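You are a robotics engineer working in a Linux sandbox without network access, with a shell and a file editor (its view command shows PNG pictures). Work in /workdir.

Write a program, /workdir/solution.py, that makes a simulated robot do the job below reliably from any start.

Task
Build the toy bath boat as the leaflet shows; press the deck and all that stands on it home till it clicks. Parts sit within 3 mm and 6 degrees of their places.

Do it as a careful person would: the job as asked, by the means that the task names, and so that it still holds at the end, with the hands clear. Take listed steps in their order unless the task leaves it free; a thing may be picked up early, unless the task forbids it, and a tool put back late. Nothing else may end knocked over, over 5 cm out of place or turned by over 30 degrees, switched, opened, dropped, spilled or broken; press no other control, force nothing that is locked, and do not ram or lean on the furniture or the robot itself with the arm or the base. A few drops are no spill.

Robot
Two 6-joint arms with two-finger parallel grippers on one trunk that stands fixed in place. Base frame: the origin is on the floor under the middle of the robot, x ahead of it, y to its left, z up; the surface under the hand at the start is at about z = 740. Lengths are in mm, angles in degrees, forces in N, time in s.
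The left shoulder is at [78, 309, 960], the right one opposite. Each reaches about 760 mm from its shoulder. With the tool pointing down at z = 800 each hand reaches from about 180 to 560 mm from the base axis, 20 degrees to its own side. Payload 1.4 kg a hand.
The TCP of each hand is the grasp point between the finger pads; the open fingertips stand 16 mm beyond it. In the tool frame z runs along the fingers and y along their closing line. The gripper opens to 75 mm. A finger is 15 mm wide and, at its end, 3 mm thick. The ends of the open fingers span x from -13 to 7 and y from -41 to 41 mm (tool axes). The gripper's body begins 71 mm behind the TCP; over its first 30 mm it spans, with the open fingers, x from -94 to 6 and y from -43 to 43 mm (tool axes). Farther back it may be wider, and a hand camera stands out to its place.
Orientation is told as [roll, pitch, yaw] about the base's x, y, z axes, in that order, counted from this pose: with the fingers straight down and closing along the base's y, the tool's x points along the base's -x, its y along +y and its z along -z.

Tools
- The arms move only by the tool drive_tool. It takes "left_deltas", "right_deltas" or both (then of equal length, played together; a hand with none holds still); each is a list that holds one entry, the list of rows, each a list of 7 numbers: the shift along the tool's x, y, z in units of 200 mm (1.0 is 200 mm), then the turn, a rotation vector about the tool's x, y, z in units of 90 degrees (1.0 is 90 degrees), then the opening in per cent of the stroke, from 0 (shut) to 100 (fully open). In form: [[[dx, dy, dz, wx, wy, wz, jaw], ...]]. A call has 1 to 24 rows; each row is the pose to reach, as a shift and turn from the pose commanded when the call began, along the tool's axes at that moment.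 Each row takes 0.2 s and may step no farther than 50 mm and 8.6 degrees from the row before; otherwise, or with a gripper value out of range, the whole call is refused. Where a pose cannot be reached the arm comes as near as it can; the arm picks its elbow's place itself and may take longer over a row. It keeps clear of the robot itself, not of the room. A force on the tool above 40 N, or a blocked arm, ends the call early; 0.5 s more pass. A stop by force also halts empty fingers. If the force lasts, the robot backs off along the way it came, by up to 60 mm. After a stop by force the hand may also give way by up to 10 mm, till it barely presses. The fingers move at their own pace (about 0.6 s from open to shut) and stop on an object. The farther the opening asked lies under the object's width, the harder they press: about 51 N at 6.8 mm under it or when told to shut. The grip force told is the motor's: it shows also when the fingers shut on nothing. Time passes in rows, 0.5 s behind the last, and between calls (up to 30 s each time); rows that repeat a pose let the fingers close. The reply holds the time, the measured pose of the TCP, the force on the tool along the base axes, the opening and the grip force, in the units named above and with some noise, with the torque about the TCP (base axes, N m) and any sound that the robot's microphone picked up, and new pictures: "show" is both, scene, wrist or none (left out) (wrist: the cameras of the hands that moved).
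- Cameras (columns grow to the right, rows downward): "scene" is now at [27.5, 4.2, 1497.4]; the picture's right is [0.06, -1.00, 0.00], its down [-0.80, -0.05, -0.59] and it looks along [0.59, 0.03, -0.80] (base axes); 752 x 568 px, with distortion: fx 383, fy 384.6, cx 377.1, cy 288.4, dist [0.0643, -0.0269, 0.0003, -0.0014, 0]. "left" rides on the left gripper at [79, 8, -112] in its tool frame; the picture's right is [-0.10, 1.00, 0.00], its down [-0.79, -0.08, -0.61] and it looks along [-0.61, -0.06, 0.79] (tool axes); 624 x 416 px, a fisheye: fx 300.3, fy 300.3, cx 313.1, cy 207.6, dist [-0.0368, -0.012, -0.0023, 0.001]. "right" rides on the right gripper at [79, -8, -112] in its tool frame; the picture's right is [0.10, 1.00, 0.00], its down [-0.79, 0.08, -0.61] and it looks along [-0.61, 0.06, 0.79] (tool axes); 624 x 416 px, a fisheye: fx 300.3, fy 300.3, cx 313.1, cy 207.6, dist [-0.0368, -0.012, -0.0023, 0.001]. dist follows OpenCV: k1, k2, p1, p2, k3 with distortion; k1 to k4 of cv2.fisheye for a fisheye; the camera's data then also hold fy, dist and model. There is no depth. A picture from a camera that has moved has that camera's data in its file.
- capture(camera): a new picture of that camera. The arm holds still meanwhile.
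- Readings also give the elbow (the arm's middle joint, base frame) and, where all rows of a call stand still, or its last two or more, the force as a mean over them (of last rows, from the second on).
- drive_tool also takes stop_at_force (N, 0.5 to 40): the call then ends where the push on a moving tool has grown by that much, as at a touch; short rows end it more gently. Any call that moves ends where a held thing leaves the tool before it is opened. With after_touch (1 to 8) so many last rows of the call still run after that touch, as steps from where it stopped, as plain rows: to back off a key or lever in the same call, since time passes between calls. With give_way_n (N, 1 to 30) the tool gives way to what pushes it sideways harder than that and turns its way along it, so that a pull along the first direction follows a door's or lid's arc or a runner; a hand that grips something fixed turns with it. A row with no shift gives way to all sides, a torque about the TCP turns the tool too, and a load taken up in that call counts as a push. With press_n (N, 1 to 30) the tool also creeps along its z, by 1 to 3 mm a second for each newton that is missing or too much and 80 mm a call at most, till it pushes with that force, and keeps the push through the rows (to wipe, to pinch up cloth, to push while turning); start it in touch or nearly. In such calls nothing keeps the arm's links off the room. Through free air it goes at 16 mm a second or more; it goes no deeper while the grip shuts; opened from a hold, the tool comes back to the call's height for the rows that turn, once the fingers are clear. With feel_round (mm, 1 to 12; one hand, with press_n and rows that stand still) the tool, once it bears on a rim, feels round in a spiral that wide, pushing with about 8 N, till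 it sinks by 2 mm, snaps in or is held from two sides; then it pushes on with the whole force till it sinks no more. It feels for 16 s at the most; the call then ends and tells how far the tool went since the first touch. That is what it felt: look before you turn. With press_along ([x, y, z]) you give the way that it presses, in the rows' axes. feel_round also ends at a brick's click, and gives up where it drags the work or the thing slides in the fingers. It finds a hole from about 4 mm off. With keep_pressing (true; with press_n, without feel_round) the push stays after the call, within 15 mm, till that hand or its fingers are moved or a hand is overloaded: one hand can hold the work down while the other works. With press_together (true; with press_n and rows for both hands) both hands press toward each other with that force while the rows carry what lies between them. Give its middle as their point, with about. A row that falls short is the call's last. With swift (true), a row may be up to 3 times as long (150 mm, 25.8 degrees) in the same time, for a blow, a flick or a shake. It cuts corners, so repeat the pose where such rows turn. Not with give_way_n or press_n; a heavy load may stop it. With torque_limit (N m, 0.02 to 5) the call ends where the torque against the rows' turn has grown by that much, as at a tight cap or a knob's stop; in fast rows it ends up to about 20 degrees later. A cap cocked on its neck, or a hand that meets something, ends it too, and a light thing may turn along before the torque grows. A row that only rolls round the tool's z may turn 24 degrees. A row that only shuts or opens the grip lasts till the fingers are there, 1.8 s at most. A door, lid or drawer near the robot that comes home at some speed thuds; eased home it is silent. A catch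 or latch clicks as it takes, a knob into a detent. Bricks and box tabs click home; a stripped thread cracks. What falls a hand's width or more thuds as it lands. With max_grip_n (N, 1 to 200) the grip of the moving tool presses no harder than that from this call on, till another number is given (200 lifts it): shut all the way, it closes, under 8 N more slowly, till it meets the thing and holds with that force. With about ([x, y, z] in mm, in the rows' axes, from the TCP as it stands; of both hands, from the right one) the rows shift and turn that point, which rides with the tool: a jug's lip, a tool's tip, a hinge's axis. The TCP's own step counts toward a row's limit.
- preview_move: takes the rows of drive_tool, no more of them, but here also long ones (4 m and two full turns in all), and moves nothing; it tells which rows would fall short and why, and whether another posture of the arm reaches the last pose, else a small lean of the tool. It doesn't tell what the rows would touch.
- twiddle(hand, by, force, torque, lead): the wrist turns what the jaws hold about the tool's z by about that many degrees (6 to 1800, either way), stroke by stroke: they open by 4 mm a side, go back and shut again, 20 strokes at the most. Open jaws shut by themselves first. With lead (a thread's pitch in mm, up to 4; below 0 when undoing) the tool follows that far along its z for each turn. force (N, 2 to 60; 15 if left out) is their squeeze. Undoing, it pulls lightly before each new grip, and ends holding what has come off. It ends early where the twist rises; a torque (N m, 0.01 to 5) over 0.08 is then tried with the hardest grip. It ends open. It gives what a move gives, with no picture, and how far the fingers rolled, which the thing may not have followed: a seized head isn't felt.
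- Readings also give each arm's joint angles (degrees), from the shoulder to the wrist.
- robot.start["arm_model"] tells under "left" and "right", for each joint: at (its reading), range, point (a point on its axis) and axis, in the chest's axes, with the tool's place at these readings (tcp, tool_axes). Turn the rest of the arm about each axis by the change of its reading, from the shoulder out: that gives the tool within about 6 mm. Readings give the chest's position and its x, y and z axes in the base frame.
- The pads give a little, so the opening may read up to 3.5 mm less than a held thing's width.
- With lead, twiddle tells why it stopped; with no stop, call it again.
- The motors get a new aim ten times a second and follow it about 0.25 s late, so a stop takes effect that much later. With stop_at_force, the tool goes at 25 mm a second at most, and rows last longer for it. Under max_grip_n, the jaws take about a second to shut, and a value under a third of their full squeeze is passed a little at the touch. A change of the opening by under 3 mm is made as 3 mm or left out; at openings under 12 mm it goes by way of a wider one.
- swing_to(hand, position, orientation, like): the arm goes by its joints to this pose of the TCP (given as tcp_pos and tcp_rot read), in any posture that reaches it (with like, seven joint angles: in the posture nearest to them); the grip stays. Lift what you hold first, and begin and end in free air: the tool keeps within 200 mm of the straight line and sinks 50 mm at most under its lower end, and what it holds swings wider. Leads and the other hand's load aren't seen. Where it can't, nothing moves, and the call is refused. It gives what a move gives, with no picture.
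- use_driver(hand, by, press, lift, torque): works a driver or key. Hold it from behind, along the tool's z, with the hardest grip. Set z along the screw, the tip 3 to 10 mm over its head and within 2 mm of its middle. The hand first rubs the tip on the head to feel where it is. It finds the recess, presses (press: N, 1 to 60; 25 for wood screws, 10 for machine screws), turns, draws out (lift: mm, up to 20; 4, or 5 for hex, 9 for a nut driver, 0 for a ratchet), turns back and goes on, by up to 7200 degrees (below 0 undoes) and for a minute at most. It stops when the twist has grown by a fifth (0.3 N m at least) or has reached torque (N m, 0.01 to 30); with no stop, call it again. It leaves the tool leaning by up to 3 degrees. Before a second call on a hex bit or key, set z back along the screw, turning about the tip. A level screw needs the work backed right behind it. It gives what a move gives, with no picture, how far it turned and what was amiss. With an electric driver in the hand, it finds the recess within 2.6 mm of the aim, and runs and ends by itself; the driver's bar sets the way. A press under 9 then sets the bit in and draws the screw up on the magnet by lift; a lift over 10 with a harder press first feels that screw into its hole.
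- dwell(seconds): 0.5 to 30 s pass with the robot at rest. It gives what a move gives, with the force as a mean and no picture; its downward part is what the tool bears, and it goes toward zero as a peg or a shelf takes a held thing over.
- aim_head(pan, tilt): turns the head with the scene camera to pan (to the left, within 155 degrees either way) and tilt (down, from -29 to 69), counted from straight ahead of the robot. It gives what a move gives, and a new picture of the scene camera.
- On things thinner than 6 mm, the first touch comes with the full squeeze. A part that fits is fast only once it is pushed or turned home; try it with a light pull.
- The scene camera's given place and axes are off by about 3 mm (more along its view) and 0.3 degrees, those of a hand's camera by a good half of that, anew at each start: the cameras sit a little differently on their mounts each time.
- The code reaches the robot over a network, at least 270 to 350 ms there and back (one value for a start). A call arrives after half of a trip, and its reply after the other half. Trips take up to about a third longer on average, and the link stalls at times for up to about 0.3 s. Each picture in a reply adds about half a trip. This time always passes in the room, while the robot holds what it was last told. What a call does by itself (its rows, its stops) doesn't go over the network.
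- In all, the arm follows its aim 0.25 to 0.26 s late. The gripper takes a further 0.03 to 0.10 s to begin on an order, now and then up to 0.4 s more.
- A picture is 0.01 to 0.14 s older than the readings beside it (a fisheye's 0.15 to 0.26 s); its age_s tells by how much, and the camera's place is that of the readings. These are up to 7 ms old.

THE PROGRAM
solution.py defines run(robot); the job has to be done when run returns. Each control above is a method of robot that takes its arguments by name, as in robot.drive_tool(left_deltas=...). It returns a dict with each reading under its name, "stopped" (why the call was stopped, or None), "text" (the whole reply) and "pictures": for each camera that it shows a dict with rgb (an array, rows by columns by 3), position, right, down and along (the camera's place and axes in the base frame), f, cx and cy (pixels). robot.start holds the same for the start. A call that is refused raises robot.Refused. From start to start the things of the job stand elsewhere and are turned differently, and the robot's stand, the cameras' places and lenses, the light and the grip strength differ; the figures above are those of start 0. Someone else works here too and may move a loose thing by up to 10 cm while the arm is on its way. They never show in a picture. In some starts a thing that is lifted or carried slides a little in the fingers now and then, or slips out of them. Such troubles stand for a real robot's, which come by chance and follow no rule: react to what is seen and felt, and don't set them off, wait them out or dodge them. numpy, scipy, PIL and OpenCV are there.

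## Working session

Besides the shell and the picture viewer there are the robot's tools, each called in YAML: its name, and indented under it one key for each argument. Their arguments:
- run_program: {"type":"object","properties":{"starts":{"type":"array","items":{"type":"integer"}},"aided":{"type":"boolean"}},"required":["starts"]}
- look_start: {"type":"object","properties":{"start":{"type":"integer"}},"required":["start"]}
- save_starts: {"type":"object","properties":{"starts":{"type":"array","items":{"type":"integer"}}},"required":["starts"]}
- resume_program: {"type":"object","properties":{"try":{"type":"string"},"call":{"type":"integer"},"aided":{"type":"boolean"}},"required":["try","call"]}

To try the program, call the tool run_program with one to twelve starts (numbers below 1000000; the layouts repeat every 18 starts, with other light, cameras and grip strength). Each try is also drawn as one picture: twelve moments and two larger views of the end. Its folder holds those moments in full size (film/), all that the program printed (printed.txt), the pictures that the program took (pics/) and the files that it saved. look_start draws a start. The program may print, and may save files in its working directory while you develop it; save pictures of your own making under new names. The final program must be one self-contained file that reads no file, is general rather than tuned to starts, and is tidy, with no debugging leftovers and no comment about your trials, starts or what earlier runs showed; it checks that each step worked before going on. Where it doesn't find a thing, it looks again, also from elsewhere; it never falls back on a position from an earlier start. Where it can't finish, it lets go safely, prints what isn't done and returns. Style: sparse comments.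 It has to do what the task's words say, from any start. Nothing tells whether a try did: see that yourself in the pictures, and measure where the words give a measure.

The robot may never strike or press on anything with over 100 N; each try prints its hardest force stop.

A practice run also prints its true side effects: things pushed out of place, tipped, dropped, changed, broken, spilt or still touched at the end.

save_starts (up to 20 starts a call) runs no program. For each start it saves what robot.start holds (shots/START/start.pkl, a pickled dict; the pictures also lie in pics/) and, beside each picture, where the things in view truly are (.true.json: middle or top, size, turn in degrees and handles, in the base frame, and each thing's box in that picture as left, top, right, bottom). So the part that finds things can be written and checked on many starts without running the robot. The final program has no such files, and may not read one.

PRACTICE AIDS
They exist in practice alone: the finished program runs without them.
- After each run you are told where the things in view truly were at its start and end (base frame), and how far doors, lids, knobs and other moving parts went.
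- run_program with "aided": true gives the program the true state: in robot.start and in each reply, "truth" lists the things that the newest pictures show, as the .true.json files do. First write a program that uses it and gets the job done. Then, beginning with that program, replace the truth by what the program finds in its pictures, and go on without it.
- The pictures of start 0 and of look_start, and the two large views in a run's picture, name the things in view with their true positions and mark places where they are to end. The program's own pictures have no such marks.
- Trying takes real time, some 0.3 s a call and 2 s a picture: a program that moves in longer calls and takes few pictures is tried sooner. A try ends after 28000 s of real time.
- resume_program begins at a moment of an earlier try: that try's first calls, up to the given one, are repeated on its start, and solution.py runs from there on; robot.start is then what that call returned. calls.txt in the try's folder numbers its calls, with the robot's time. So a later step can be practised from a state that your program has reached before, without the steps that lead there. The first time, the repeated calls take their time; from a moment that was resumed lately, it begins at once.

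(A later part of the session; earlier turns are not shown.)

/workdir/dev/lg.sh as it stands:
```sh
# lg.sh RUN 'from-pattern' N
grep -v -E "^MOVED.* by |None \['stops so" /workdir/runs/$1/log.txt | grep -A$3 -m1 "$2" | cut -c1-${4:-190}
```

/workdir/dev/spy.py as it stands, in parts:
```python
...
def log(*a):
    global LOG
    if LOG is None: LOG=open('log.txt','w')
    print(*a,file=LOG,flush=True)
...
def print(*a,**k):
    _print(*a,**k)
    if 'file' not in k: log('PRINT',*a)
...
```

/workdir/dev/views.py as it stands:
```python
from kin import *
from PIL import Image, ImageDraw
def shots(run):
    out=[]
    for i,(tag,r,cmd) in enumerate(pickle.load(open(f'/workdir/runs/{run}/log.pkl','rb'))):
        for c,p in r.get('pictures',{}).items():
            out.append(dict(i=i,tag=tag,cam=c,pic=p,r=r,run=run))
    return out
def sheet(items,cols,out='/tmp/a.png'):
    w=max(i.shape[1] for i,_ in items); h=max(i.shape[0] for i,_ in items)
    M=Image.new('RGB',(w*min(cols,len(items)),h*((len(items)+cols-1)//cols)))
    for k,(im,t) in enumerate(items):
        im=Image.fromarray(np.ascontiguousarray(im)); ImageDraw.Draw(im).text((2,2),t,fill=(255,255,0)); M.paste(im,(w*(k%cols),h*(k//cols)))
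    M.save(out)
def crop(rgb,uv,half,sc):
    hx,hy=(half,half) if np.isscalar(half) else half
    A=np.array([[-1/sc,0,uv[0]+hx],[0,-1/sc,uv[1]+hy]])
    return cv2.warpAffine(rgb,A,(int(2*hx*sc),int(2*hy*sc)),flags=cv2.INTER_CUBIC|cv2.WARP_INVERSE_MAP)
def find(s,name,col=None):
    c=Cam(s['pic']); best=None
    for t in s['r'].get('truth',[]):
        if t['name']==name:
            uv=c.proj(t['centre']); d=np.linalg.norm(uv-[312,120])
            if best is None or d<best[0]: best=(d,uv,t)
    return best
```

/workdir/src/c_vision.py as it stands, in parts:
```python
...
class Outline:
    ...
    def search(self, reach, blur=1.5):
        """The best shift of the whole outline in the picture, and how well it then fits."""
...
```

```bash
cd /workdir && cat dev/ov.py; python dev/ov.py 020_start44 None 964 967 1025 1029; sed -n 1,306p src/c_vision.py | sed -n 15,215p
```

```text
import sys,cv2,numpy as np,glob
from views import sheet
run=glob.glob('/workdir/runs/'+sys.argv[1]+'*')[0]; box=eval(sys.argv[2]); it=[]
for n in sys.argv[3:]:
    im=cv2.imread(f'{run}/ov/{int(n):04d}.jpg')[:,:,::-1]
    it.append((im[box[1]:box[3],box[0]:box[2]] if box else im,n))
sheet(it,max(1,min(len(it),1900//it[0][0].shape[1])))

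CONTRASTS = _contrasts()
NEUTRAL = np.array([np.ptp(c) < 0.1 for c in COLOURS.values()])
STEEL, WHITE, BLACK, FINGER = (PAINTS.index(p) for p in ("steel", "white", "black", "finger"))
SEEN = 0.33


class Belief:
    """One Gaussian over all that is uncertain: the errors of arms and cameras and the poses of the parts."""

    def __init__(self):
        self.x, self.P = np.zeros(0), np.zeros((0, 0))

    def grow(self, cov):
        n, k = len(self.x), len(cov)
        self.x, self.P = np.pad(self.x, (0, k)), np.pad(self.P, (0, k))
        self.P[n:, n:] = cov
        return slice(n, n + k)

    def fade(self, slots, keep, cov):
        self.x[slots] *= keep
        self.P[slots] *= keep
        self.P[:, slots] *= keep
        self.P[slots, slots] += cov

    def links(self, frames):
        G = np.zeros((6 * len(frames), len(self.x)))
        for k, frame in enumerate(frames):
            G[6 * k:6 * k + 6, frame.slots] = frame.gain
        return G

    def effect(self, frame, point):
        """How the belief shifts and turns, in the base's axes, a point that rides with a frame."""
        G = np.zeros((6, len(self.x)))
        for link in frame.chain():
            if link.belief:
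                R = link.parent.world()[:3, :3] if link.parent else np.eye(3)
                G[:, link.slots] += lever(point - link.world()[:3, 3]) @ np.kron(np.eye(2), R) @ link.gain
        return G

    def tie(self, frame, T, cov):
        """Takes in that a frame lies at T in the base frame, within cov."""
        G = self.effect(frame, T[:3, 3])
        gain = self.P @ G.T @ np.linalg.inv(G @ self.P @ G.T + cov)
        self.x, self.P = self.x + gain @ gap(T, frame.world()), self.P - gain @ G @ self.P

    def doubt(self, view, body):
        """By how many pixels a body may lie off its expected place in a view (one standard deviation)."""
        middle, eye = apply(body.frame.world(), body.shape.middle), view.frame.world()
        G = view.lens.slope(apply(inv(eye), middle)) @ eye[:3, :3].T @ (self.effect(body.frame, middle) - self.effect(view.frame, middle))[:3]
        return np.sqrt(np.linalg.eigvalsh(G @ self.P @ G.T)[-1])

    def adjust(self, outlines, scale, prior, rounds=2):
        """Moves the mean from the prior one so that the matched edges fit; returns the covariance that goes with it."""
        frames = list({id(f): f for o in outlines for f in o.body.frame.chain() + o.view.frame.chain() if f.belief}.values())
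        if not frames:
            return self.P
        G = self.links(frames)
        PG = self.P @ G.T
        for _ in range(rounds):
            H, g = equations(outlines, frames, scale)
            gain = PG @ np.linalg.inv(np.eye(len(g)) + H @ G @ PG)
            self.x = prior + gain @ (H @ G @ (self.x - prior) - g)
        P = self.P - gain @ H @ PG.T
        return (P + P.T) / 2

    def fit(self, pairs, others=(), reaches=(6, 3, 2), prior=None):
        """Fits the edges of (view, body) pairs from coarse to fine."""
        prior = self.x.copy() if prior is None else prior
        bodies = list({id(b): b for b in [body for _, body in pairs] + list(others)}.values())
        for reach in reaches:
            outlines = [Outline(view, body, bodies) for view, body in pairs]
            for scale in (0.7, 0.4):
                P = self.adjust([outline.match(reach) for outline in outlines], scale * reach, prior)
        return outlines, P

    def slide(self, shifts, prior):
        """Moves the mean so that each (outline, shift) shifts that far in its picture."""
        for outline, shift in shifts:
            outline.found = outline.view.project(outline.place()) + shift
            outline.weight = np.full(len(outline.points), min(3.0, 60.0 / len(outline.points)))
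        widest = max(np.linalg.norm(shift) for _, shift in shifts)
        for scale in (2 + widest, 2 + widest / 3, 3):
            self.adjust([outline for outline, _ in shifts], scale, prior)


class Frame:
    """A pose in its parent's axes: a base pose, nudged by its share of the belief."""

    def __init__(self, base, parent=None, belief=None, slots=None):
        self.base, self.parent, self.belief, self.slots, self.gain = base, parent, belief, slots, np.eye(6)
        self._known = None

    @property
    def T(self):
        if not self.belief:
            return self.base
        d = self.gain @ self.belief.x[self.slots]
        key = d.tobytes() + self.base.tobytes()
        if not self._known or self._known[0] != key:
            self._known = key, nudge(self.base, d)
        return self._known[1]

    def world(self):
        return self.T if self.parent is None else self.parent.world() @ self.T

    def chain(self):
        return [self] + (self.parent.chain() if self.parent else [])

    def reset(self, T, cov, parent=None):
        self.base, self.parent = T, parent
        self.belief.fade(self.slots, 0.0, cov)

    def loosen(self, cov):
        self.belief.fade(self.slots, 1.0, cov)

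    def cov(self):
        return self.gain @ self.belief.P[self.slots, self.slots] @ self.gain.T


class Body:
    def __init__(self, shape, frame):
        self.shape, self.frame = shape, frame


class View:
    def __init__(self, picture, frame, blockers=()):
        self.lens, self.frame, self.blockers = Lens(picture), frame, list(blockers)
        rgb = picture["rgb"].astype(np.float32)
        self.size = np.array(rgb.shape[1::-1])
        self.image = cv2.GaussianBlur(rgb / self._table_colour(rgb), (0, 0), 0.6)
        self._slopes = {}

    def _table_colour(self, rgb):
        uv = np.stack(np.meshgrid(np.arange(4, self.size[0], 8), np.arange(4, self.size[1], 8)), -1).reshape(-1, 2)
        X = self.on_level(uv, TABLE)
        good = (np.abs(X[:, 0] - 480) < 280) & (np.abs(X[:, 1]) < 520) & self.shows(uv)
        good &= np.isinf(self.cast(self.blockers, uv)[0])
        pixels = rgb[uv[:, 1], uv[:, 0]][good if good.sum() > 60 else slice(None)]
        grey = pixels[np.ptp(pixels, axis=1) < 0.22 * pixels.max(1)]
        return np.median(grey if len(grey) > 30 else pixels, axis=0) + np.float32(1e-3)

    def project(self, X):
        return self.lens.project(apply(inv(self.frame.world()), X))

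    def shows(self, uv, margin=3):
        inside = (uv > margin).all(-1) & (uv < self.size - 1 - margin).all(-1)
        return inside & (np.linalg.norm(uv - self.lens.c, axis=-1) < 300 - margin if self.lens.fisheye else True)

    def on_level(self, uv, z):
        T = self.frame.world()
        rays = self.lens.rays(uv) @ T[:3, :3].T
        return T[:3, 3] + rays * ((z - T[2, 3]) / np.minimum(rays[..., 2], -1e-3))[..., None]

    def cast(self, bodies, uv):
        rays, eye = self.lens.rays(uv), self.frame.world()
        depth, paint, normal = np.full(len(uv), np.inf), np.zeros(len(uv), int), np.tile(UP, (len(uv), 1))
        for body in bodies:
            world = body.frame.world()
            T = inv(world) @ eye
            d, p, n = body.shape.cast(T[:3, 3], rays @ T[:3, :3].T)
            nearer = d < depth
            depth[nearer], paint[nearer], normal[nearer] = d[nearer], p[nearer], n[nearer] @ world[:3, :3].T
        return depth, paint, normal

    def slopes(self, blur):
        if blur not in self._slopes:
            image = cv2.GaussianBlur(self.image, (0, 0), blur)
            gain = 2.5 * np.hypot(blur, 1.0) / 8
            self._slopes[blur] = np.concatenate([cv2.Sobel(image, -1, 1, 0), cv2.Sobel(image, -1, 0, 1)], -1) * gain
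        return self._slopes[blur]


class Outline:
    """The edges of a body that a view should show, and where the picture has them."""

    def __init__(self, view, body, others=(), spacing=3.0):
        self.view, self.body = view, body
        shape, lens = body.shape, view.lens
        T = inv(view.frame.world()) @ body.frame.world()
        sight = unit(shape.points - inv(T)[:3, 3])
        facing = (shape.faces * sight[:, None]).sum(2) < 0
        index = np.flatnonzero((facing[:, 0] != facing[:, 1]) | (facing.all(1) & shape.sharp))
        X = apply(T, shape.points[index])
        uv = lens.project(X)
        tangent = lens.project(X + 0.1 * shape.tangents[index] @ T[:3, :3].T) - uv
        normal = unit(tangent) @ [[0, 1], [-1, 0]]
        outward = lens.project(X + 0.1 * shape.faces[index].sum(1) @ T[:3, :3].T) - uv
        normal *= np.where((normal * outward).sum(1) < 0, -1, 1)[:, None]
        bodies = [body] + [b for b in view.blockers + list(others) if b is not body]
        keep = np.flatnonzero(view.shows(uv, 5) & (X[:, 2] > 0) & (np.linalg.norm(tangent, axis=1) > 0.02 * lens.f[0] / np.linalg.norm(X, axis=1)))
        far = np.linalg.norm(X[keep], axis=1)
        keep = keep[view.cast(bodies, uv[keep])[0] > far - 0.4]
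        cells = np.c_[np.floor(uv[keep] / spacing), np.round(normal[keep] * 1.2)]
        keep = keep[np.unique(cells, axis=0, return_index=True)[1]]
        index, X, uv, normal = index[keep], X[keep], uv[keep], normal[keep]
        steps = np.array([-2.2, -0.5, 0.5, 2.2]) if lens.fisheye else np.array([-0.9, -0.3, 0.3, 0.9])
        depth, paint, faces = view.cast(bodies, (uv[:, None] + normal[:, None] * steps[:, None]).reshape(-1, 2))
        depth, paint, faces = depth.reshape(-1, 4), paint.reshape(-1, 4), faces.reshape(-1, 4, 3)
        inner, outer = paint[:, 1], paint[:, 2]
        same = inner == outer[ WARN:0@0.389] global loadsave.cpp:275 findDecoder imread_('/workdir/runs/020_start44/ov/1029.jpg'): can't open/read file: check file path/integrity
Traceback (most recent call last):
  File "/workdir/dev/ov.py", line 5, in <module>
    im=cv2.imread(f'{run}/ov/{int(n):04d}.jpg')[:,:,::-1]
       ~~~~~~~~~~~~~~~~~~~~~~~~~~~~~~~~~~~~~~~~^^^^^^^^^^
TypeError: 'NoneType' object is not subscriptable
```

View /tmp/a.png

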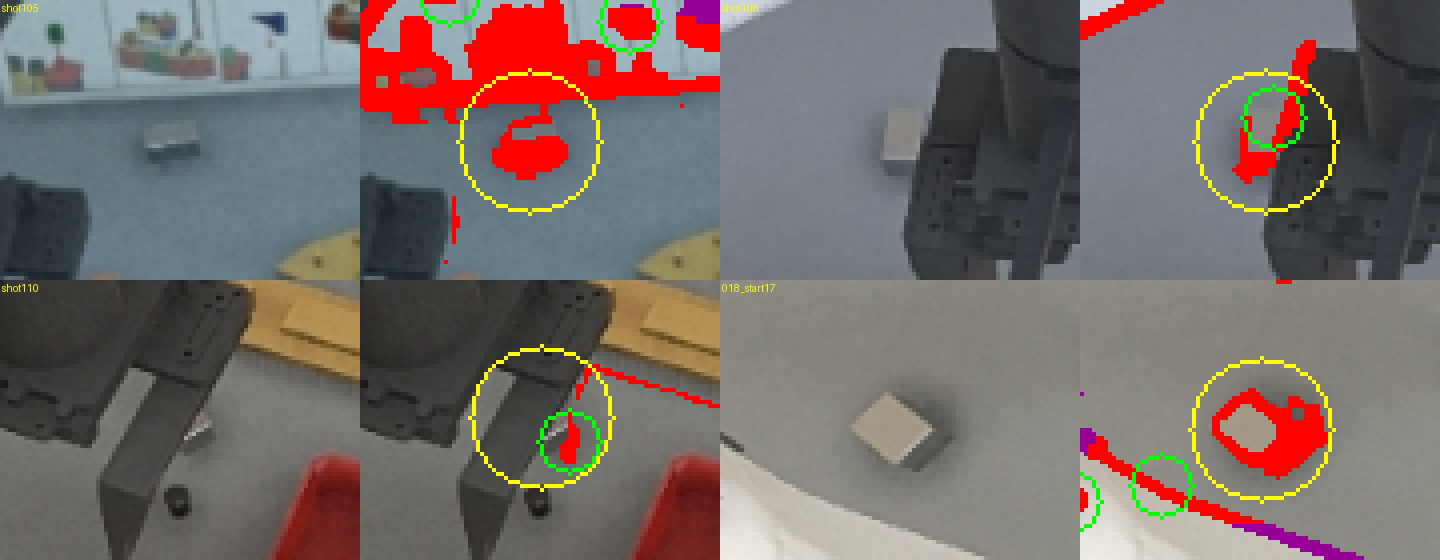

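```bash
cd /workdir && sed -n 215,306p src/c_vision.py; cd dev; python ov.py 020_start44 "(330,100,930,640)" 964 967 1025
```

```text
        same = inner == outer
        rise = faces[:, 1, 2] - faces[:, 2, 2]
        good = (paint[:, 0] == inner) & (paint[:, 3] == outer) & (~same | (np.abs(rise) > 0.6))
        good &= (outer != FINGER) | (inner == FINGER) | (depth[:, 2] > np.linalg.norm(X, axis=1))
        good &= ~(np.isin(inner, (BLACK, FINGER)) & np.isin(outer, (BLACK, FINGER)))
        # The sides of steel mirror what is round them.
        good &= (inner != STEEL) | (faces[:, 1, 2] > 0.6) | NEUTRAL[outer]
        mix = CONTRASTS[inner, outer] * np.where(same, np.sign(rise), 1)[:, None]
        either = ((inner == STEEL) | (inner == WHITE) & (faces[:, 1, 2] < 0.6) & (outer == 0)) & NEUTRAL[outer]
        trust = np.where(same | either, 0.4, 1.0)
        self.index, self.normal, self.mix = index[good], normal[good], mix[good]
        self.either, self.trust, self.inner, self.outer = either[good], trust[good], inner[good], outer[good]
        self.points = shape.points[self.index]
        self.found, self.weight = uv[good], np.zeros(good.sum())

    def place(self):
        return apply(self.body.frame.world(), self.points)

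    def errors(self):
        return ((self.view.project(self.place()) - self.found) * self.normal).sum(1)

    def match(self, reach):
        """Looks along each edge's normal for the step in colour that it should make."""
        if not len(self.points):
            return self
        uv = self.view.project(self.place())
        t = np.arange(-reach - 1.5, reach + 1.6, 0.5)
        side = self.normal @ [[0, 1], [-1, 0]]
        profile = 0
        for s in (-1.0, 0.0, 1.0):
            at = ((uv + s * side)[:, None] + self.normal[:, None] * t[:, None]).astype(np.float32)
            profile = profile + cv2.remap(self.view.image, at, None, cv2.INTER_LINEAR, borderMode=cv2.BORDER_REPLICATE)
        signal = (profile * self.mix[:, None]).sum(2) / 3
        step, t = signal[:, :-4] - signal[:, 4:], t[2:-2]
        step = np.where(self.either[:, None], np.abs(step), step)
        peaks = (step[:, 1:-1] >= step[:, :-2]) & (step[:, 1:-1] > step[:, 2:])
        merit = np.where(peaks, np.minimum(step[:, 1:-1], 0.7) * np.exp(-0.7 * (t[1:-1] / reach) ** 2), -1)
        best, rows = merit.argmax(1) + 1, np.arange(len(uv))
        a, b, c = step[rows, best - 1], step[rows, best], step[rows, best + 1]
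        offset = t[best] + 0.25 * np.clip((a - c) / np.minimum(a - 2 * b + c, -1e-9), -1, 1)
        self.found = uv + self.normal * offset[:, None]
        self.weight = self.trust * np.clip((b - 0.06) / 0.22, 0, 1) * (merit.max(1) > 0)
        return self

    def support(self, tolerance=1.0):
        """The share of the expected edges that the picture has."""
        if len(self.points) < 4:
            return 0.0
        return (self.weight * (np.abs(self.errors()) < tolerance)).sum() / self.trust.sum()

    def search(self, reach, blur=1.5):
        """The best shift of the whole outline in the picture, and how well it then fits."""
        if len(self.points) < 4:
            return np.zeros(2), 0.0
        stride = 2 if blur >= 1.5 else 1
        reach = int(np.ceil(reach / stride)) * stride
        slopes = cv2.copyMakeBorder(self.view.slopes(blur), reach, reach, reach, reach, cv2.BORDER_CONSTANT)
        uv = np.clip(np.round(self.view.project(self.place())).astype(int), 0, self.view.size - 1)
        mixes = -(self.normal[:, :, None] * self.mix[:, None]).reshape(-1, 6).astype(np.float32)
        total = 0
        for (u, v), mix, either, trust in zip(uv, mixes, self.either, self.trust):
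            step = slopes[v:v + 2 * reach + 1:stride, u:u + 2 * reach + 1:stride] @ mix
            total = total + trust * np.clip(np.abs(step) if either else step, -0.3, 0.6)
        v, u = np.unravel_index(total.argmax(), total.shape)
        return np.array([u, v]) * stride - reach, total.max() / self.trust.sum() / 0.6


def equations(outlines, frames, scale):
    """Normal equations of the edge errors for nudges of the frames."""
    H, g = np.zeros((6 * len(frames),) * 2), np.zeros(6 * len(frames))
    for outline in outlines:
        if not len(outline.points):
            continue
        X, eye = outline.place(), outline.view.frame.world()
        local = apply(inv(eye), X)
        error = ((outline.view.lens.project(local) - outline.found) * outline.normal).sum(1)
        pull = (outline.view.lens.slope(local) * outline.normal[:, :, None]).sum(1) @ eye[:3, :3].T
        carriers, viewers = outline.body.frame.chain(), outline.view.frame.chain()
        columns, J = [], []
        for k, frame in enumerate(frames):
            sign = (frame in carriers) - (frame in viewers)
            if sign:
                R = frame.parent.world()[:3, :3] if frame.parent else np.eye(3)
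                J.append(sign * np.c_[pull @ R, np.cross(X - frame.world()[:3, 3], pull) @ R])
                columns += range(6 * k, 6 * k + 6)
        if columns:
            J = np.hstack(J)
            weight = outline.weight / (1 + (error / scale) ** 2) ** 2 / (max(0.7, scale) ** 2 + len(X) / 300)
            H[np.ix_(columns, columns)] += J.T @ (J * weight[:, None])
            g[columns] += J.T @ (weight * error)
    return H, g
```

View /tmp/a.png

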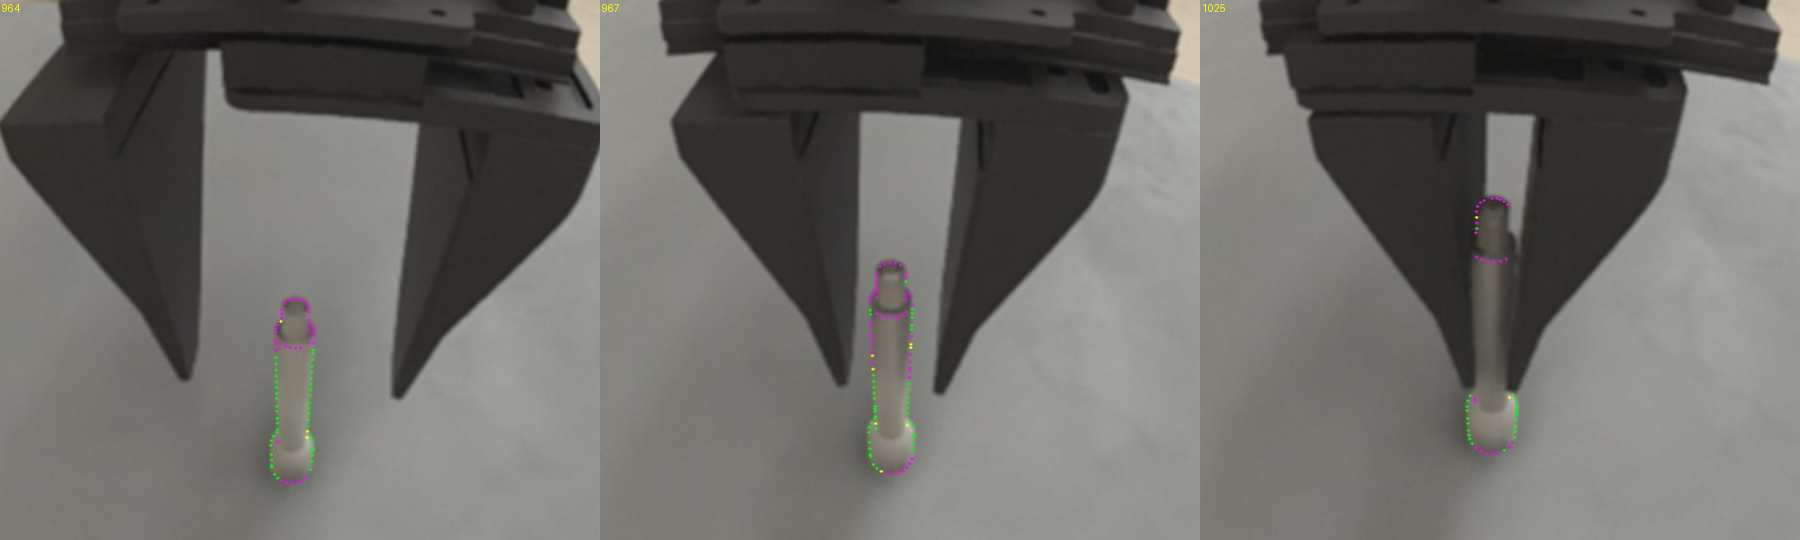

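```bash
cd /workdir && bash dev/lg.sh 020_start36 "STEP roof" 40 230; echo; grep -B14 -A6 -m1 "axle is not" runs/020_start39/log.txt | cut -c1-200; echo; grep -B22 -A14 -m1 "!! call 705" runs/020_start39/log.txt | cut -c1-330
```

```text
STEP roof call 863 t 1449.5
  look 866 scene hull=0.6 boll=0.1 boll=0.2 stac=0.5 mast=0.3 
INSPECT roof call 866 [ 466.  -119.7  750.4]
  look 868 hand hull=1.0 mast=0.2 
  found 868 roof [ 466.3 -119.5  750.3] up [0. 0. 1.] support 0.91  true-est [-7.3  4.5 -1.3] tilt 0 yaw -25.0/155
PICK roof call 868 t=1466.6 right at[ 466.3 -119.5  750.3] z-axis[-0.  0. -1.] q[20. 59. 67. 55. 89. 45.] hold(0, 0, 6.6) pad(0.4, 0.0, 10.5) open 56.0 -> [322.2  -6.6 841.4] up[-0.  0.  1.] q[44. 38. 82. 60. 90. 45.]
  look 870 hand hull=0.9 mast=0.2 
  settle 873 miss 14.9
  look 874 hand hull=0.9 mast=0.2 
  settle 883 miss 27.4
PRINT Setback: the jaws missed the roof
STEP roof call 887 t 1499.7
  look 888 scene hull=0.6 boll=0.2 boll=0.2 mast=0.2 
INSPECT roof call 888 [ 465.5 -120.9  750.2]
  look 890 hand hull=1.0 mast=0.1 boar=0.5 
  found 890 roof [ 466.1 -119.6  750.1] up [0. 0. 1.] support 0.98  true-est [-7.1  4.6 -1.1] tilt 0 yaw -25.0/155
PICK roof call 890 t=1506.9 right at[ 466.1 -119.6  750.1] z-axis[-0.  0. -1.] q[20. 60. 66. 55. 89. 45.] hold(0, 0, 6.6) pad(0.4, 0.0, 10.5) open 56.0 -> [322.   -6.7 841.3] up[-0.  0.  1.] q[44. 38. 82. 60. 90. 45.]
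  look 892 hand hull=0.9 mast=0.3 
  settle 895 miss 14.0
  look 896 hand hull=0.6 beac=0.4 mast=0.2 
  settle 905 miss 24.6
PRINT Setback: the jaws missed the roof
STEP roof call 909 t 1539.7
  look 910 scene hull=0.6 boll=0.1 boll=0.2 ring=0.5 stac=0.5 mast=0.1 
  found 910 mast [ 575.9 -126.7  794.7] up [-0.  0.  1.] support 0.85  true-est [-7.9  4.7  0.3] tilt 0 yaw -120.0/74
INSPECT roof call 910 [ 464.8 -121.4  750. ]
  look 912 hand hull=1.0 boar=0.0 
  found 912 roof [ 466.1 -119.6  750. ] up [0. 0. 1.] support 0.91  true-est [-7.1  4.6 -1. ] tilt 0 yaw -25.0/155
PICK roof call 912 t=1548.3 right at[ 466.1 -119.6  750. ] z-axis[ 0. -0. -1.] q[21. 56. 73. 49. 92. 46.] hold(0, 0, 6.6) pad(0.4, 0.0, 10.5) open 56.0 -> [ 350. -200.  740.] up[0. 0. 1.] q[ 20.  31. 120.  24.  89. -10.]
  look 914 hand hull=1.0 boar=0.0 
  settle 916 miss 0.9
  look 917 hand hull=0.8 boar=0.0 
  settle 920 miss 0.9
  look 923 hand hull=0.7 roof*=0.9 boar=0.0  held [ 0.8 -0.1  0.6  0.1  0.4  0.2] sd[0.2 0.1 0.3 0.4 0.5 0.4] true-est [-6.5  4.4 -0.5] tilt 0 yaw -26.0/154
  width 43.2
  look 926 hand hull=1.0 boll=0.3 roof*=1.0  held [ 0.8 -0.1  0.7  0.1  0.5  0.2] sd[0.2 0.1 0.3 0.4 0.4 0.4] true-est [-5.7  5.1 -2. ] tilt 3 yaw 30.0/-150
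  settle 928 miss 1.0
  lower 933 left 3.0 F[-0.4  0.3  8. ] lead[-3.  -0.6 -9.2] 
  look 936 hand hull=1.0 boll=0.3 
INSPECT roof call 936 [ 350.3 -199.9  749.5]
  look 938 hand hull=0.9 boar=0.0 

  settle 144 miss 0.6
  lower 155 left 1.5 F[-0.9  1.5  4. ] lead[-0.3 -2.  -9.1] at[ 0.6 -0.2  0.1 -0.2 -0.2  0. ]
  press 156 4 F[-0.2  0.5  3.9] lead[-1.3  3.1 -9. ] at[-0.2 -1.   0.1 -0.3  0.   0. ]
  press 157 8 F[0.3 0.7 6.4] lead[ -1.9   7.5 -17.4] at[-0.7 -1.6 -0.3 -0.4  0.   0.1]
  press 158 1.0 F[-0.7 -0.4  0.7] lead[-0.3  1.  -3. ] at[-0.9 -1.5  0.5 -0.3 -0.2  0.1]
  look 161 hand hull=0.7 
DONE ballast support 0.8651489384831383  true-est [-3.  -5.1  0.4] tilt 0 yaw 0.0/-180 hull  true-est [-2.8 -5.9 -0. ] tilt 0 yaw 180.0/180
STEP axle call 161 t 317.9
  look 164 scene hull=0.9 
INSPECT axle call 164 [512.1 422.1 765. ]
  look 166 hand  
  found 166 axle [512.3 422.  765.1] up [0. 0. 1.] support 0.73  true-est [-4.3 -8.  -0.1] tilt 0 yaw -129.0/51
PICK axle call 166 t=332.1 left at[512.3 422.  765.1] z-axis[ 0.  0. -1.] q[-12.  60.  61.  59.  90. -51.] hold(0, -8, 0) pad(0.4, 0.0, 10.5) open 17.0 -> [341.5   1.9 768.9] up[-0.  0.  1.] q[ 50.  4
  look 168 hand hull=0.9 axle=0.0 mast=0.4 
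PRINT Setback: the axle is not where it was
STEP axle call 171 t 346.9
  look 172 scene hull=0.9 axle=0.0 
  found 172 axle [514.8 321.  765.2] up [ 0. -0.  1.] support 0.74  true-est [-4.8 -7.  -0.2] tilt 0 yaw -131.0/49
INSPECT axle call 172 [514.8 321.  765.2]
  look 174 hand stac=0.4 
  found 174 axle [514.6 321.3 765.2] up [-0. -0.  1.] support 0.74  true-est [-4.6 -7.3 -0.2] tilt 0 yaw -131.0/49

  press 655 18 F[ 0.9  1.  17.6] lead[ -5.1 -16.9 -48.3] at[-0.9  1.6 -4.5  0.5  0.2  0.1]
  press 656 1.0 F[2.4 1.5 3. ] lead[-0.5 -0.8 -5.4] at[-1.2  1.4 -1.9  0.2  0.1 -0. ]
  look 659 hand boll=0.4 boll=0.4 ring=0.2 
DONE aft stack support 0.7341861151747052  true-est [-4.7 -4.3 -1.2] tilt 0 yaw 174.0/178 hull  true-est [-5.  -5.3 -0.4] tilt 0 yaw 178.0/178
STEP fore stack call 659 t 1141.0
  look 662 scene hull=0.8 boll=0.2 boll=0.2 
INSPECT stack call 662 [774.   84.  747.1]
  look 665 hand  
  found 665 stack [764.9  77.1 748.9] up [ 1.   0.1 -0. ] support 0.78  true-est [-6.9 -6.1  0.1] tilt 90 yaw 42.0/131
DRAG stack call 665 left at[764.9  77.1 748.9] tool[777.1  73.3 799.8] z-axis[ 0.8 -0.5 -0.3] q[ 19.  88.  37. -17.  80. -93.] stroke[-25.7   8.1   0. ]
  look 667 hand  
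  settle 672 miss 0.5
  lower 677 left 3.8 F[ 0.  -0.1  0.3] lead[ -3.4   0.3 -10.1] 
  look 682 scene hull=0.8 boll=0.2 boll=0.2 
  found 682 stack [760.5  85.2 748.9] up [ 1.   0.1 -0. ] support 0.72  true-est [-12.5 -11.2   0.1] tilt 90 yaw 133.0/129
INSPECT stack call 682 [760.5  85.2 748.9]
  look 684 hand  
  found 684 stack [754.3  82.3 748.9] up [ 1.   0.1 -0. ] support 0.66  true-est [-6.3 -8.3  0.1] tilt 90 yaw 133.0/133
DRAG stack call 684 left at[754.3  82.3 748.9] tool[771.4  77.3 798.3] z-axis[ 0.9 -0.3 -0.3] q[ 13.  89.  36. -17.  86.  89.] stroke[-34.4  10.8   0. ]
  look 686 hand  
  settle 689 miss 0.8
  lower 704 left 4.2 F[-2.6  0.1  2.5] lead[ -7.3   4.  -27. ] 
   !! call 705 None ['left hand out of reach, approached as far as the arm can: row 5 (row 5: the arm is stretched; short by 3.0 mm and 1.0 degrees)']
PRINT Setback: the left arm stopped: out of reach
STEP fore stack call 709 t 1263.0
  look 710 scene hull=0.8 boll=0.2 boll=0.1 stac=0.0 
  found 710 stack [707.1 201.8 748.9] up [1.  0.1 0. ] support 0.84  true-est [-13.1 -10.8   0.1] tilt 90 yaw 123.0/122
INSPECT stack call 710 [707.1 201.8 748.9]
  look 712 hand mast=0.5 
  found 712 stack [700.4 199.8 748.9] up [ 1.   0.1 -0. ] support 0.63  true-est [-6.4 -8.8  0.1] tilt 90 yaw 123.0/123
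PICK stack call 712 t=1270.2 left at[700.4 199.8 748.9] z-axis[ 0.7  0.3 -0.6] q[ 14.  73.  49.  15. 120.  39.] hold(0, 0, 24) pad(3.2, 0.0, 12.0) open 30.0 -> [310.  220.  748.9] up[ 1.   0.1 -0. ] q[ -0.  30. 133.  25.  40. -91.]
  look 714 hand  
  settle 716 miss 0.7
  look 717 hand  
  settle 720 miss 0.7
  look 723 hand stac*=0.8 roof=0.4  held [-0.2 -0.   0.8 -0.1  0.2  0.1] sd[0.4 0.2 0.8 0.6 0.6 0.6] true-est [-6.7 -7.5  0.7] tilt 90 yaw 123.0/123
  width 17.1
```

```bash
cd /workdir/dev; head -50 ../runs/020_start36/log.txt | cut -c1-200; python ov.py 020_start36 "(650,350,1100,750)" 866 888 910
```

```text
  look 7 scene  
  found 7 hull [ 705.6 -121.7  760. ] up [-0. -0.  1.] support 0.84  true-est [-10.6   3.7   0. ] tilt 0 yaw -90.0/-90
  found 7 deck [412.1  92.4 756.8] up [0. 0. 1.] support 0.99  true-est [-5.1  1.6  0.2] tilt 0 yaw -5.0/-5
  found 7 board [ 575.7 -158.   750. ] up [0. 0. 1.] support 0.98 
  found 7 mast [ 595.7 -122.7  794.8] up [-0.  0.  1.] support 0.97  true-est [-8.7  3.7  0.2] tilt 0 yaw -118.0/61
  found 7 cabin [585.9  -8.3 758. ] up [-0. -0.  1.] support 0.61  true-est [-7.9  3.3 -0. ] tilt 0 yaw -112.0/-113
  found 7 axle [439.  282.2 765.2] up [0. 0. 1.] support 0.65  true-est [-6.   1.8 -0.2] tilt 0 yaw -171.0/9
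  found 7 wheelhouse [379.9 -98.2 756. ] up [ 0. -0. -1.] support 0.74  true-est [-0.9  4.2 -3. ] tilt 90 yaw 20.0/-155
  found 7 roof [ 466.6 -119.2  749.5] up [ 0. -0.  1.] support 1.0  true-est [-7.6  4.2 -0.5] tilt 0 yaw -25.0/154
  found 7 stack [ 577.1 -418.9  748.9] up [1.  0.1 0. ] support 0.95  true-est [-8.1  7.9  0.1] tilt 90 yaw 60.0/151
  found 7 stack [ 374.2 -306.7  748.9] up [1.  0.1 0. ] support 0.87  true-est [-5.2  5.7  0.1] tilt 90 yaw 113.0/-158
  found 7 ring [529.8 189.4 744.5] up [0. 0. 1.] support 0.83  true-est [-6.8  1.6 -0.5] tilt 0 yaw 127.0/-2
  found 7 ring [517.1 318.4 744.5] up [0. 0. 1.] support 0.8  true-est [-7.1  0.6 -0.5] tilt 0 yaw 38.0/0
  found 7 pennant [ 735.9 -276.9  743.8] up [0.2 1.  0. ] support 1.0  true-est [-10.9   5.9   0.2] tilt 90 yaw -158.0/-156
  found 7 beacon [ 485.9 -241.3  748.9] up [0. 0. 1.] support 1.0  true-est [-6.9  5.3  0.1] tilt 0 yaw -42.0/-10
  found 7 bollard [398.3 181.7 748. ] up [ 0. -0.  1.] support 1.0  true-est [-5.3  1.3  0. ] tilt 0 yaw 130.0/-2
  found 7 bollard [468.5 192.7 748. ] up [0. 0. 1.] support 1.0  true-est [-6.5  1.3  0. ] tilt 0 yaw 57.0/-10
  found 7 ballast [662.7 214.8 749. ] up [0. 0. 1.] support 0.59  true-est [2.3 3.2 0. ] tilt 0 yaw 8.0/11
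  look 8 hand  
  look 10 hand ball=0.4 whee=0.1 
  look 11 hand  
  look 14 hand hull=0.9 mast=0.0 
  look 16 scene hull=0.8 
INSPECT ballast call 16 [661.7 215.8 749. ]
  look 18 hand hull=0.9 mast=0.2 
  found 18 ballast [673.2 219.1 749. ] up [-0. -0.  1.] support 0.74  true-est [-8.2 -1.1  0. ] tilt 0 yaw 8.0/-172
  look 20 scene hull=0.8 
INSPECT deck call 20 [412.2  92.7 756.8]
  look 23 hand hull=0.9 whee=0.1 
  found 23 deck [412.   92.8 756.9] up [0. 0. 1.] support 0.91  true-est [-5.   1.2  0.1] tilt 0 yaw -5.0/-5
PICK deck call 23 t=84.2 left at[412.   92.8 756.9] z-axis[ 0.  0. -1.] q[29. 49. 85. 46. 90. 24.] hold(-12, 0, 18.8) pad(0.4, 0.0, 10.5) open 40.4 -> [269.9 400.5 740. ] up[0. 0. 1.] q[-18.  14. 145.
  look 25 hand cabi=0.1 whee=0.1 mast=0.3 
  settle 27 miss 1.5
  look 28 hand hull=0.8 whee=0.0 
  settle 31 miss 0.9
  look 34 hand hull=0.9 deck*=1.0 whee=0.0  held [ 0.   0.   1.3 -0.   0.   0. ] sd[0.4 0.1 0.2 0.4 0.2 0.1] true-est [-5.2  0.9  0.4] tilt 0 yaw -5.0/-5
  width 27.0
  look 38 hand deck*=1.0  held [-0.2 -0.   1.4 -0.   0.1 -0. ] sd[0.3 0.1 0.2 0.4 0.2 0.1] true-est [-3.7  0.1  0.4] tilt 0 yaw -75.0/-75
  settle 41 miss 0.9
  lower 48 left 1.3 F[-2.1 -1.7 15.9] lead[ -3.7  -0.6 -11.1] 
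  look 51 hand  
INSPECT hull call 51 [ 703.9 -121.8  759.9]
  look 55 hand  
  found 55 hull [ 703.4 -122.2  759.9] up [-0. -0.  1.] support 0.93  true-est [-8.4  4.2  0.1] tilt 0 yaw -90.0/-89
DRAG hull call 55 right at[ 703.4 -122.2  759.9] tool[ 750.  -109.8  818.8] z-axis[ 0.8  0.2 -0.5] q[11. 75. 48. -1. 86. 88.] stroke[-78.1 -21.6   0. ]
  look 57 hand hull=0.8 penn=0.3 
  settle 60 miss 1.5
  lower 68 left 1.6 F[-6.5 -1.8  2.5] lead[ -3.5  -1.4 -13.5] 
MOVED mast call 73 to [ 567. -115.  795.] from [ 587. -119.  795.]
MOVED hull call 73 to [ 629. -132.  760.] from [ 695. -118.  760.]
```

View /tmp/a.png

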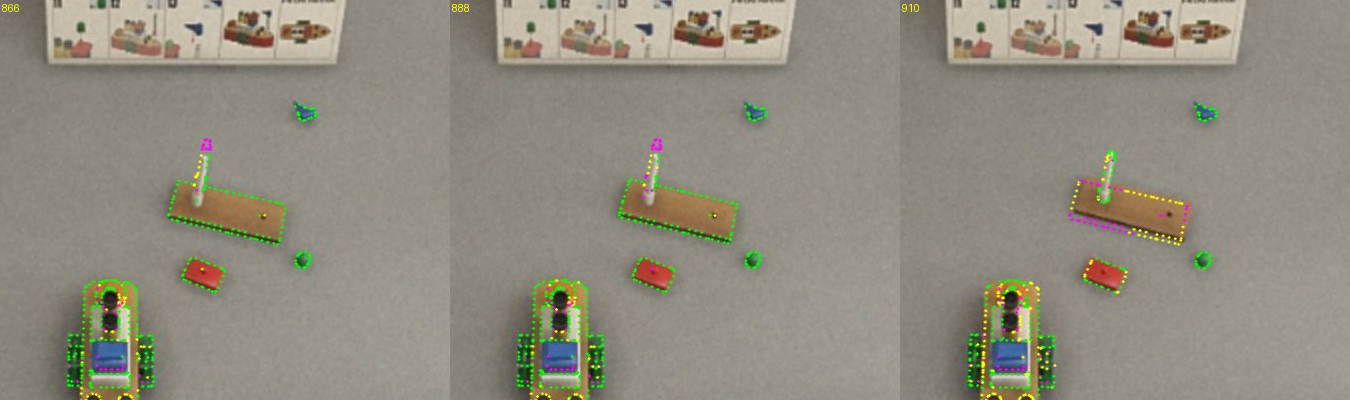

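```bash
cd /workdir && grep -B12 -A8 -m1 "stack is not" runs/020_start51/log.txt | cut -c1-220; echo; grep -B14 -A14 -m1 "!! call 729" runs/020_start40/log.txt | cut -c1-250; echo;  grep -B14 -A8 -m1 "!! call 997" runs/020_start42/log.txt | cut -c1-250; cat runs/020*/log.txt | grep "  settle" | awk '{print $4}' | sort -n | tail -22 | tr '\n' ' '
```

```text
  look 11 hand  
  look 14 hand hull=0.8 stac=0.1 
  look 16 scene hull=0.9 
INSPECT ballast call 16 [709. 207. 749.]
  look 18 hand whee=0.2 
  found 18 ballast [722.4 212.7 749. ] up [-0. -0.  1.] support 0.52  true-est [-6.4 -3.7  0. ] tilt 0 yaw 105.0/101
  look 20 scene hull=0.9 
INSPECT stack call 20 [348.3  33.9 760. ]
  look 23 hand hull=0.9 
  found 23 stack [348.2  33.1 748.9] up [ 1.   0.1 -0. ] support 0.75  true-est [-1.2 -2.1  0.1] tilt 90 yaw -167.0/-77
PICK stack call 23 t=84.7 left at[348.2  33.1 748.9] z-axis[-0.1 -0.  -1. ] q[37. 49. 88. 46. 86. 50.] hold(0, 0, 24) pad(0.4, 0.0, 10.5) open 30.0 -> [320.  177.3 748.9] up[ 1.   0.1 -0. ] q[ 18.  27. 129.  25.  85.  78
  look 25 hand hull=0.9 stac=0.0 mast=0.5 
PRINT Setback: the stack is not where it was
  look 29 scene hull=0.9 stac=0.0 
  found 29 stack [344.8 128.5 748.9] up [1.  0.1 0. ] support 0.94  true-est [-2.8 -2.5  0.1] tilt 90 yaw 117.0/-63
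INSPECT ballast call 29 [722.5 212.4 749. ]
  look 31 hand whee=0.2 
  found 31 ballast [722.4 212.4 749. ] up [-0. -0.  1.] support 0.66  true-est [-6.4 -3.4  0. ] tilt 0 yaw 105.0/101
  look 33 scene hull=0.9 
INSPECT beacon call 33 [407.1 -24.1 749. ]
  look 36 hand hull=0.9 whee=0.2 

  settle 705 miss 0.4
  lower 711 left 1.9 F[ 0.5 -2.7  3.3] lead[-1.9 -2.4 -9.9] 
  look 714 hand hull=1.0 whee=0.1 
INSPECT stack call 714 [ 471.5 -278.6  760. ]
  look 716 hand hull=1.0 whee=0.1 
  found 716 stack [ 471.1 -278.4  760. ] up [-0.  0.  1.] support 0.77  true-est [-4.1  5.4  0. ] tilt 0 yaw -101.0/-118
PICK stack call 716 t=1255.1 right at[ 471.1 -278.4  760. ] z-axis[ 0.  0. -1.] q[  8.  47.  85.  48.  90. -54.] hold(0, 0, 35) pad(0.0, 0.0, 5.5) open 30.0 -> [349.2  -2.4 815.2] up[ 0. -0.  1.] q[42. 43. 74. 63. 90. 42.]
  look 718 hand hull=1.0 penn=0.4 
  settle 720 miss 1.1
  look 721 hand hull=1.0 boar=0.0 
  settle 724 miss 0.7
  look 727 hand hull=0.9 stac*=0.7  held [-0.6  0.  -1.  -0.1  0.  -0.3] sd[0.3 0.2 0.4 0.3 0.4 2.7] true-est [-4.6  4.6  0.2] tilt 0 yaw -101.0/-116
  width 16.9
FIT fore stack
   !! call 729 stopped in row 10 (right hand): the held thing left the tool; the commanded pose is now the measured one ['heard: thud', 'stopped in row 10 (right hand): the held thing left the tool; the commanded pose is now the measured one']
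PRINT Setback: the right arm stopped: stopped in row 10 (right hand): the held thing left the tool; the commanded pose is now the measured one
STEP fore stack call 732 t 1287.6
  look 733 scene hull=0.7 boll=0.2 boll=0.2 
  found 733 stack [ 492.5 -277.4  748.9] up [1.  0.1 0. ] support 0.95  true-est [-3.5  4.4  0.1] tilt 90 yaw -127.0/54
INSPECT stack call 733 [ 492.5 -277.4  748.9]
  look 735 hand hull=1.0 whee=0.1 
  found 735 stack [ 493.5 -278.5  748.9] up [ 1.   0.1 -0. ] support 0.94  true-est [-4.5  5.5  0.1] tilt 90 yaw -127.0/53
PICK stack call 735 t=1294.9 right at[ 493.5 -278.5  748.9] z-axis[-0.  0. -1.] q[-1. 57. 71. 52. 90. 36.] hold(0, 0, 24) pad(0.4, 0.0, 10.5) open 30.0 -> [ 475.2 -300.7  748.9] up[ 1.   0.1 -0. ] q[-10.  43.  97.  39.  90.  95.]
  look 737 hand  
  settle 739 miss 1.0
  look 740 hand  
  settle 743 miss 0.6
  look 746 hand stac*=0.7  held [-0.9 -0.  -0.  -0.2 -0.4 -0. ] sd[0.2 0.2 0.4 0.6 0.4 0.4] true-est [-3.9  5.8  0.2] tilt 90 yaw -127.0/54
  width 16.9

  look 972 hand hull=0.6 axle=0.4 boll=0.1 roof*=0.8  held [-0.4 -0.2  1.1  0.   0.3 -0. ] sd[0.3 0.2 0.4 0.4 0.5 0.4] true-est [-1.6 -0.8  1.2] tilt 0 yaw -30.0/-30
  width 43.2
FIT roof
  look 976 hand roof*=0.9  held [-0.3 -0.3  1.1  0.1  0.4 -0.1] sd[0.2 0.1 0.3 0.4 0.5 0.4] true-est [-2.3  0.3 -0.2] tilt 2 yaw -2.0/-2
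  settle 979 miss 0.8
  look 980 hand roof*=0.8  held [-0.2 -0.3  1.   0.1  0.4 -0.1] sd[0.2 0.1 0.3 0.4 0.5 0.3] true-est [-2.7 -0.4  0.3] tilt 2 yaw -2.0/-2
  settle 983 miss 0.4
  lower 990 left 5.2 F[ 2.2 -2.3  4.3] lead[ -2.4   3.5 -10.8] at[-0.5  1.   3.5  0.3  0.4  0. ]
  press 991 6 F[-3.9  4.9  3.5] lead[ -1.7   7.5 -15. ] at[ 0.5  0.6  2.7 -0.1  0.4  0. ]
  press 992 12 F[ 0.5  2.  11. ] lead[ -6.6  15.2 -30.1] at[-0.4  0.   1.6 -0.2  0.4  0. ]
  press 993 18 F[ 1.5 -1.2 17.3] lead[ -8.9  24.1 -44.7] at[-0.1 -0.1  0.3 -0.2  0.4  0. ]
  press 994 24 F[-0.7 -0.9 22.4] lead[-12.7  32.8 -58.7] at[ 0.6 -0.7 -1.1 -0.4  0.3  0.1]
  press 995 30 F[-2.   2.2 26.5] lead[-14.5  41.4 -68.3] at[ 3.5 -1.8 -6.1 -1.1 -0.5 -0. ]
  press 996 35 F[ 0.3  0.  33.1] lead[-18.5  47.6 -81.7] at[ 3.5 -2.2 -8.3 -1.3 -0.6  0.1]
   !! call 997 stopped in row 4 (left hand): the arm was blocked; the commanded pose is now the measured one ['heard: snap', 'stops so far: 1', 'stopped in row 4 (left hand): the arm was blocked; the commanded pose is now the measured one']
   !! call 998 None ['stops so far: 1']
  press 998 1.0 F[-2.8  4.   5.7] lead[-0.7  1.7 -1.4] at[ 1.   2.9 -4.4 -0.1 -0.   0.1]
   !! call 999 None ['stops so far: 1']
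   !! call 1000 None ['stops so far: 1']
  look 1001 hand axle=0.2 
DONE roof support 0.8260990341391063  true-est [-1.4 -0.5 -1.1] tilt 0 yaw -2.0/178 hull  true-est [-0.9 -0.6 -0.2] tilt 0 yaw 178.0/178
STEP beacon call 1001 t 1664.7
   !! call 1002 None ['stops so far: 1']
1.7 1.8 1.8 1.8 1.8 1.9 1.9 2.1 2.2 2.2 2.3 2.3 2.3 2.4 2.4 3.0 3.7 6.2 14.0 14.9 24.6 27.4 
```

```bash
cd /workdir && cat > dev/tilts.py <<'EOF'
import glob,re,collections,sys
d=collections.defaultdict(list)
for f in sorted(glob.glob(f'/workdir/runs/{sys.argv[1]}_start*/log.txt')):
    name=None
    for l in open(f):
        if l.startswith('PICK'): arm=re.search(' (left|right) ',l).group(1)[0]; name=None
        elif l.startswith('FIT'): name=l[4:].strip(); tilt=None; z=None; F=0
        elif name and l.startswith('  look') and 'tilt' in l and z is None: tilt=re.search(r'tilt (\d+)',l).group(1)
        elif name and l.startswith('  lower') and 'at[' in l and (z is None or name in('axle','deck') and F==0): z=float(l.split('at[')[1].split()[2])
        elif name and l.startswith('  press'): F=max(F,float(l.split()[2]))
        elif name and l.startswith('DONE'): d[name].append(f'{arm}{tilt}/{z:.0f}/{F:.0f}'); name=None
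for n in d: print(n,*d[n])
EOF
python dev/tilts.py '0[12][80]'
```

```text
ballast l0/0/8 l0/-1/8 l0/4/8 l0/-0/8 l0/-0/8 r0/-1/8 l0/6/8 l0/-1/8 l0/-1/8 l0/-0/8 r0/-1/8 l0/1/8 l0/6/8 l1/0/8 l0/-0/8 l0/-0/8 l0/5/8 l0/0/8 l0/-0/8 l0/-0/8 l0/-0/8 l0/0/8
axle l0/0/8 l0/-0/8 l0/-0/8 l0/0/8 l0/-0/8 l0/1/8 l1/1/8 l0/0/8 l0/0/8 l0/1/8 l0/0/8 l0/0/8 l0/0/8 l0/1/8 l0/0/8 l0/1/8 l0/1/8 l0/0/8 l0/1/8 l0/0/8 l1/-0/8 l0/1/8
deck l0/2/18 l0/8/12 r0/2/24 l0/2/24 l1/2/24 l0/8/12 r1/2/24 r0/2/18 l0/2/24 l0/2/24 l0/2/24 l0/2/30 l0/2/18 l1/2/24 r1/2/24 l0/2/24 l1/2/18 l1/2/30 l0/2/30 r0/2/24 l0/2/18
port bollard l1/1/12 l1/0/6 l1/1/12 l1/0/12 l1/0/12 l1/7/6 l0/6/18 r1/1/18 l0/1/18 l1/1/18 l1/2/12 l1/0/12 l1/5/12 l1/1/18 r1/0/12 l1/0/12 l0/1/12 l2/0/12 l0/0/12 l0/-1/12 l0/1/12
starboard bollard l1/1/12 l0/1/12 l1/0/1 l0/0/12 l0/0/12 l0/1/6 l0/1/12 l0/-0/18 l0/1/18 l1/2/12 l0/1/18 l1/0/12 l0/-0/18 l1/1/12 l6/-1/24 l1/8/12 l1/1/12 l1/1/12 l0/0/18 l0/-0/12 l0/-0/1
lower ring l2/-0/8 l1/-1/8 r0/0/8 l0/0/8 l0/-1/8 l1/-0/8 l0/19/8 l0/-1/8 l2/-0/8 l0/0/8 l1/-0/8 l1/-0/8 l1/-1/8 l0/0/8 l1/-0/8 l0/-0/8 l1/19/8 l1/-0/8 l0/19/8 l0/-0/8 l0/-0/8
upper ring r0/-0/8 l1/10/8 l0/-1/8 l0/0/8 l0/8/8 l1/-0/8 l1/-1/8 r0/-0/8 l0/-0/8 l1/9/8 l0/-0/8 l0/9/8 l0/9/8 l0/-0/8 r1/-0/8 l0/-0/8 l1/-0/8 l0/-0/8 l0/10/8 l0/-1/8 l0/-1/8
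cabin r0/2/18 l1/2/24 r0/1/30 r0/2/18 r1/2/18 r1/1/24 r1/9/18 r0/1/24 r1/1/24 r1/2/18 l1/1/18 l1/2/30 r1/2/18 r1/1/24 r0/2/18 r1/1/24 r1/2/24 r1/2/24 l1/1/24 r1/1/24 r1/1/18
aft stack l0/-1/18 l1/-1/24 l1/-2/18 r0/0/18 l0/-3/18 l1/-2/18 r2/2/18 r1/-0/18 r1/-1/30 r0/0/24 r0/-1/18 l0/-0/24 r1/-1/18 r1/-2/18 r0/-1/30 r1/-0/24 r0/-1/12 r0/-0/18 l2/-1/12 l1/2/6 r1/-0/18
fore stack r0/6/24 l1/-0/24 r0/-0/18 r0/-0/18 r0/-1/18 r0/5/12 r1/-2/24 r1/5/18 r0/-1/18 l1/-0/24 r0/-0/30 r1/4/6 l1/-1/12 r0/-0/18 r2/2/6 r0/4/24 r0/-1/18 r0/-1/18 l2/2/18 r0/-0/24 r0/-1/18
wheelhouse r0/6/24 r0/0/24 r0/6/6 r1/-0/30 l0/6/12 r0/6/24 r1/6/24 l1/-0/30 l0/6/24 l1/0/24 r0/6/18 l0/1/18 l0/6/24 l0/-0/18 r1/7/12 l1/-0/24 r0/1/18 l0/6/6 r1/0/24 l0/-0/24 r0/0/24
roof r1/4/12 l1/4/12 r1/0/18 r1/1/18 l1/2/24 r1/-0/30 r2/5/18 l1/3/35 r4/2/30 r1/0/18 r1/0/18 l1/0/24 l1/4/24 r2/5/18 l2/4/35 r3/0/24 r2/0/18 r4/1/24 l2/3/18 l0/4/24 l2/-0/24
beacon r0/-0/12 l1/-1/1 r0/-1/12 l1/-0/18 r0/0/12 r0/5/6 r1/-0/18 r0/4/6 r0/-1/18 r1/1/12 r1/-0/18 r1/-0/12 r1/-1/12 r0/1/12 r0/-1/6 l0/-0/12 r0/-0/12 r0/-0/18 l1/-0/12 r1/-0/12 r0/-0/12
mast r0/0/18 l1/1/24 r1/2/24 r0/11/24 r0/0/24 r0/2/30 r1/-0/18 r1/0/18 r1/2/24 r0/2/24 r1/-1/24 l1/1/18 l0/0/24 r0/1/18 r1/1/24 r1/0/18 r1/1/12 r1/1/30 l1/0/24 r2/-0/24 l0/1/18
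pennant r0/1/12 r0/0/1 r1/-1/1 l0/2/18 r1/0/12 r0/0/12 r0/0/12 r0/1/12 r0/-1/1 r0/2/12 r0/0/12 l1/1/12 r1/-0/1 r0/2/12 r0/0/1 r0/-0/1 r0/1/18 r1/2/12 r0/1/12 r1/1/12 l1/1/12
```

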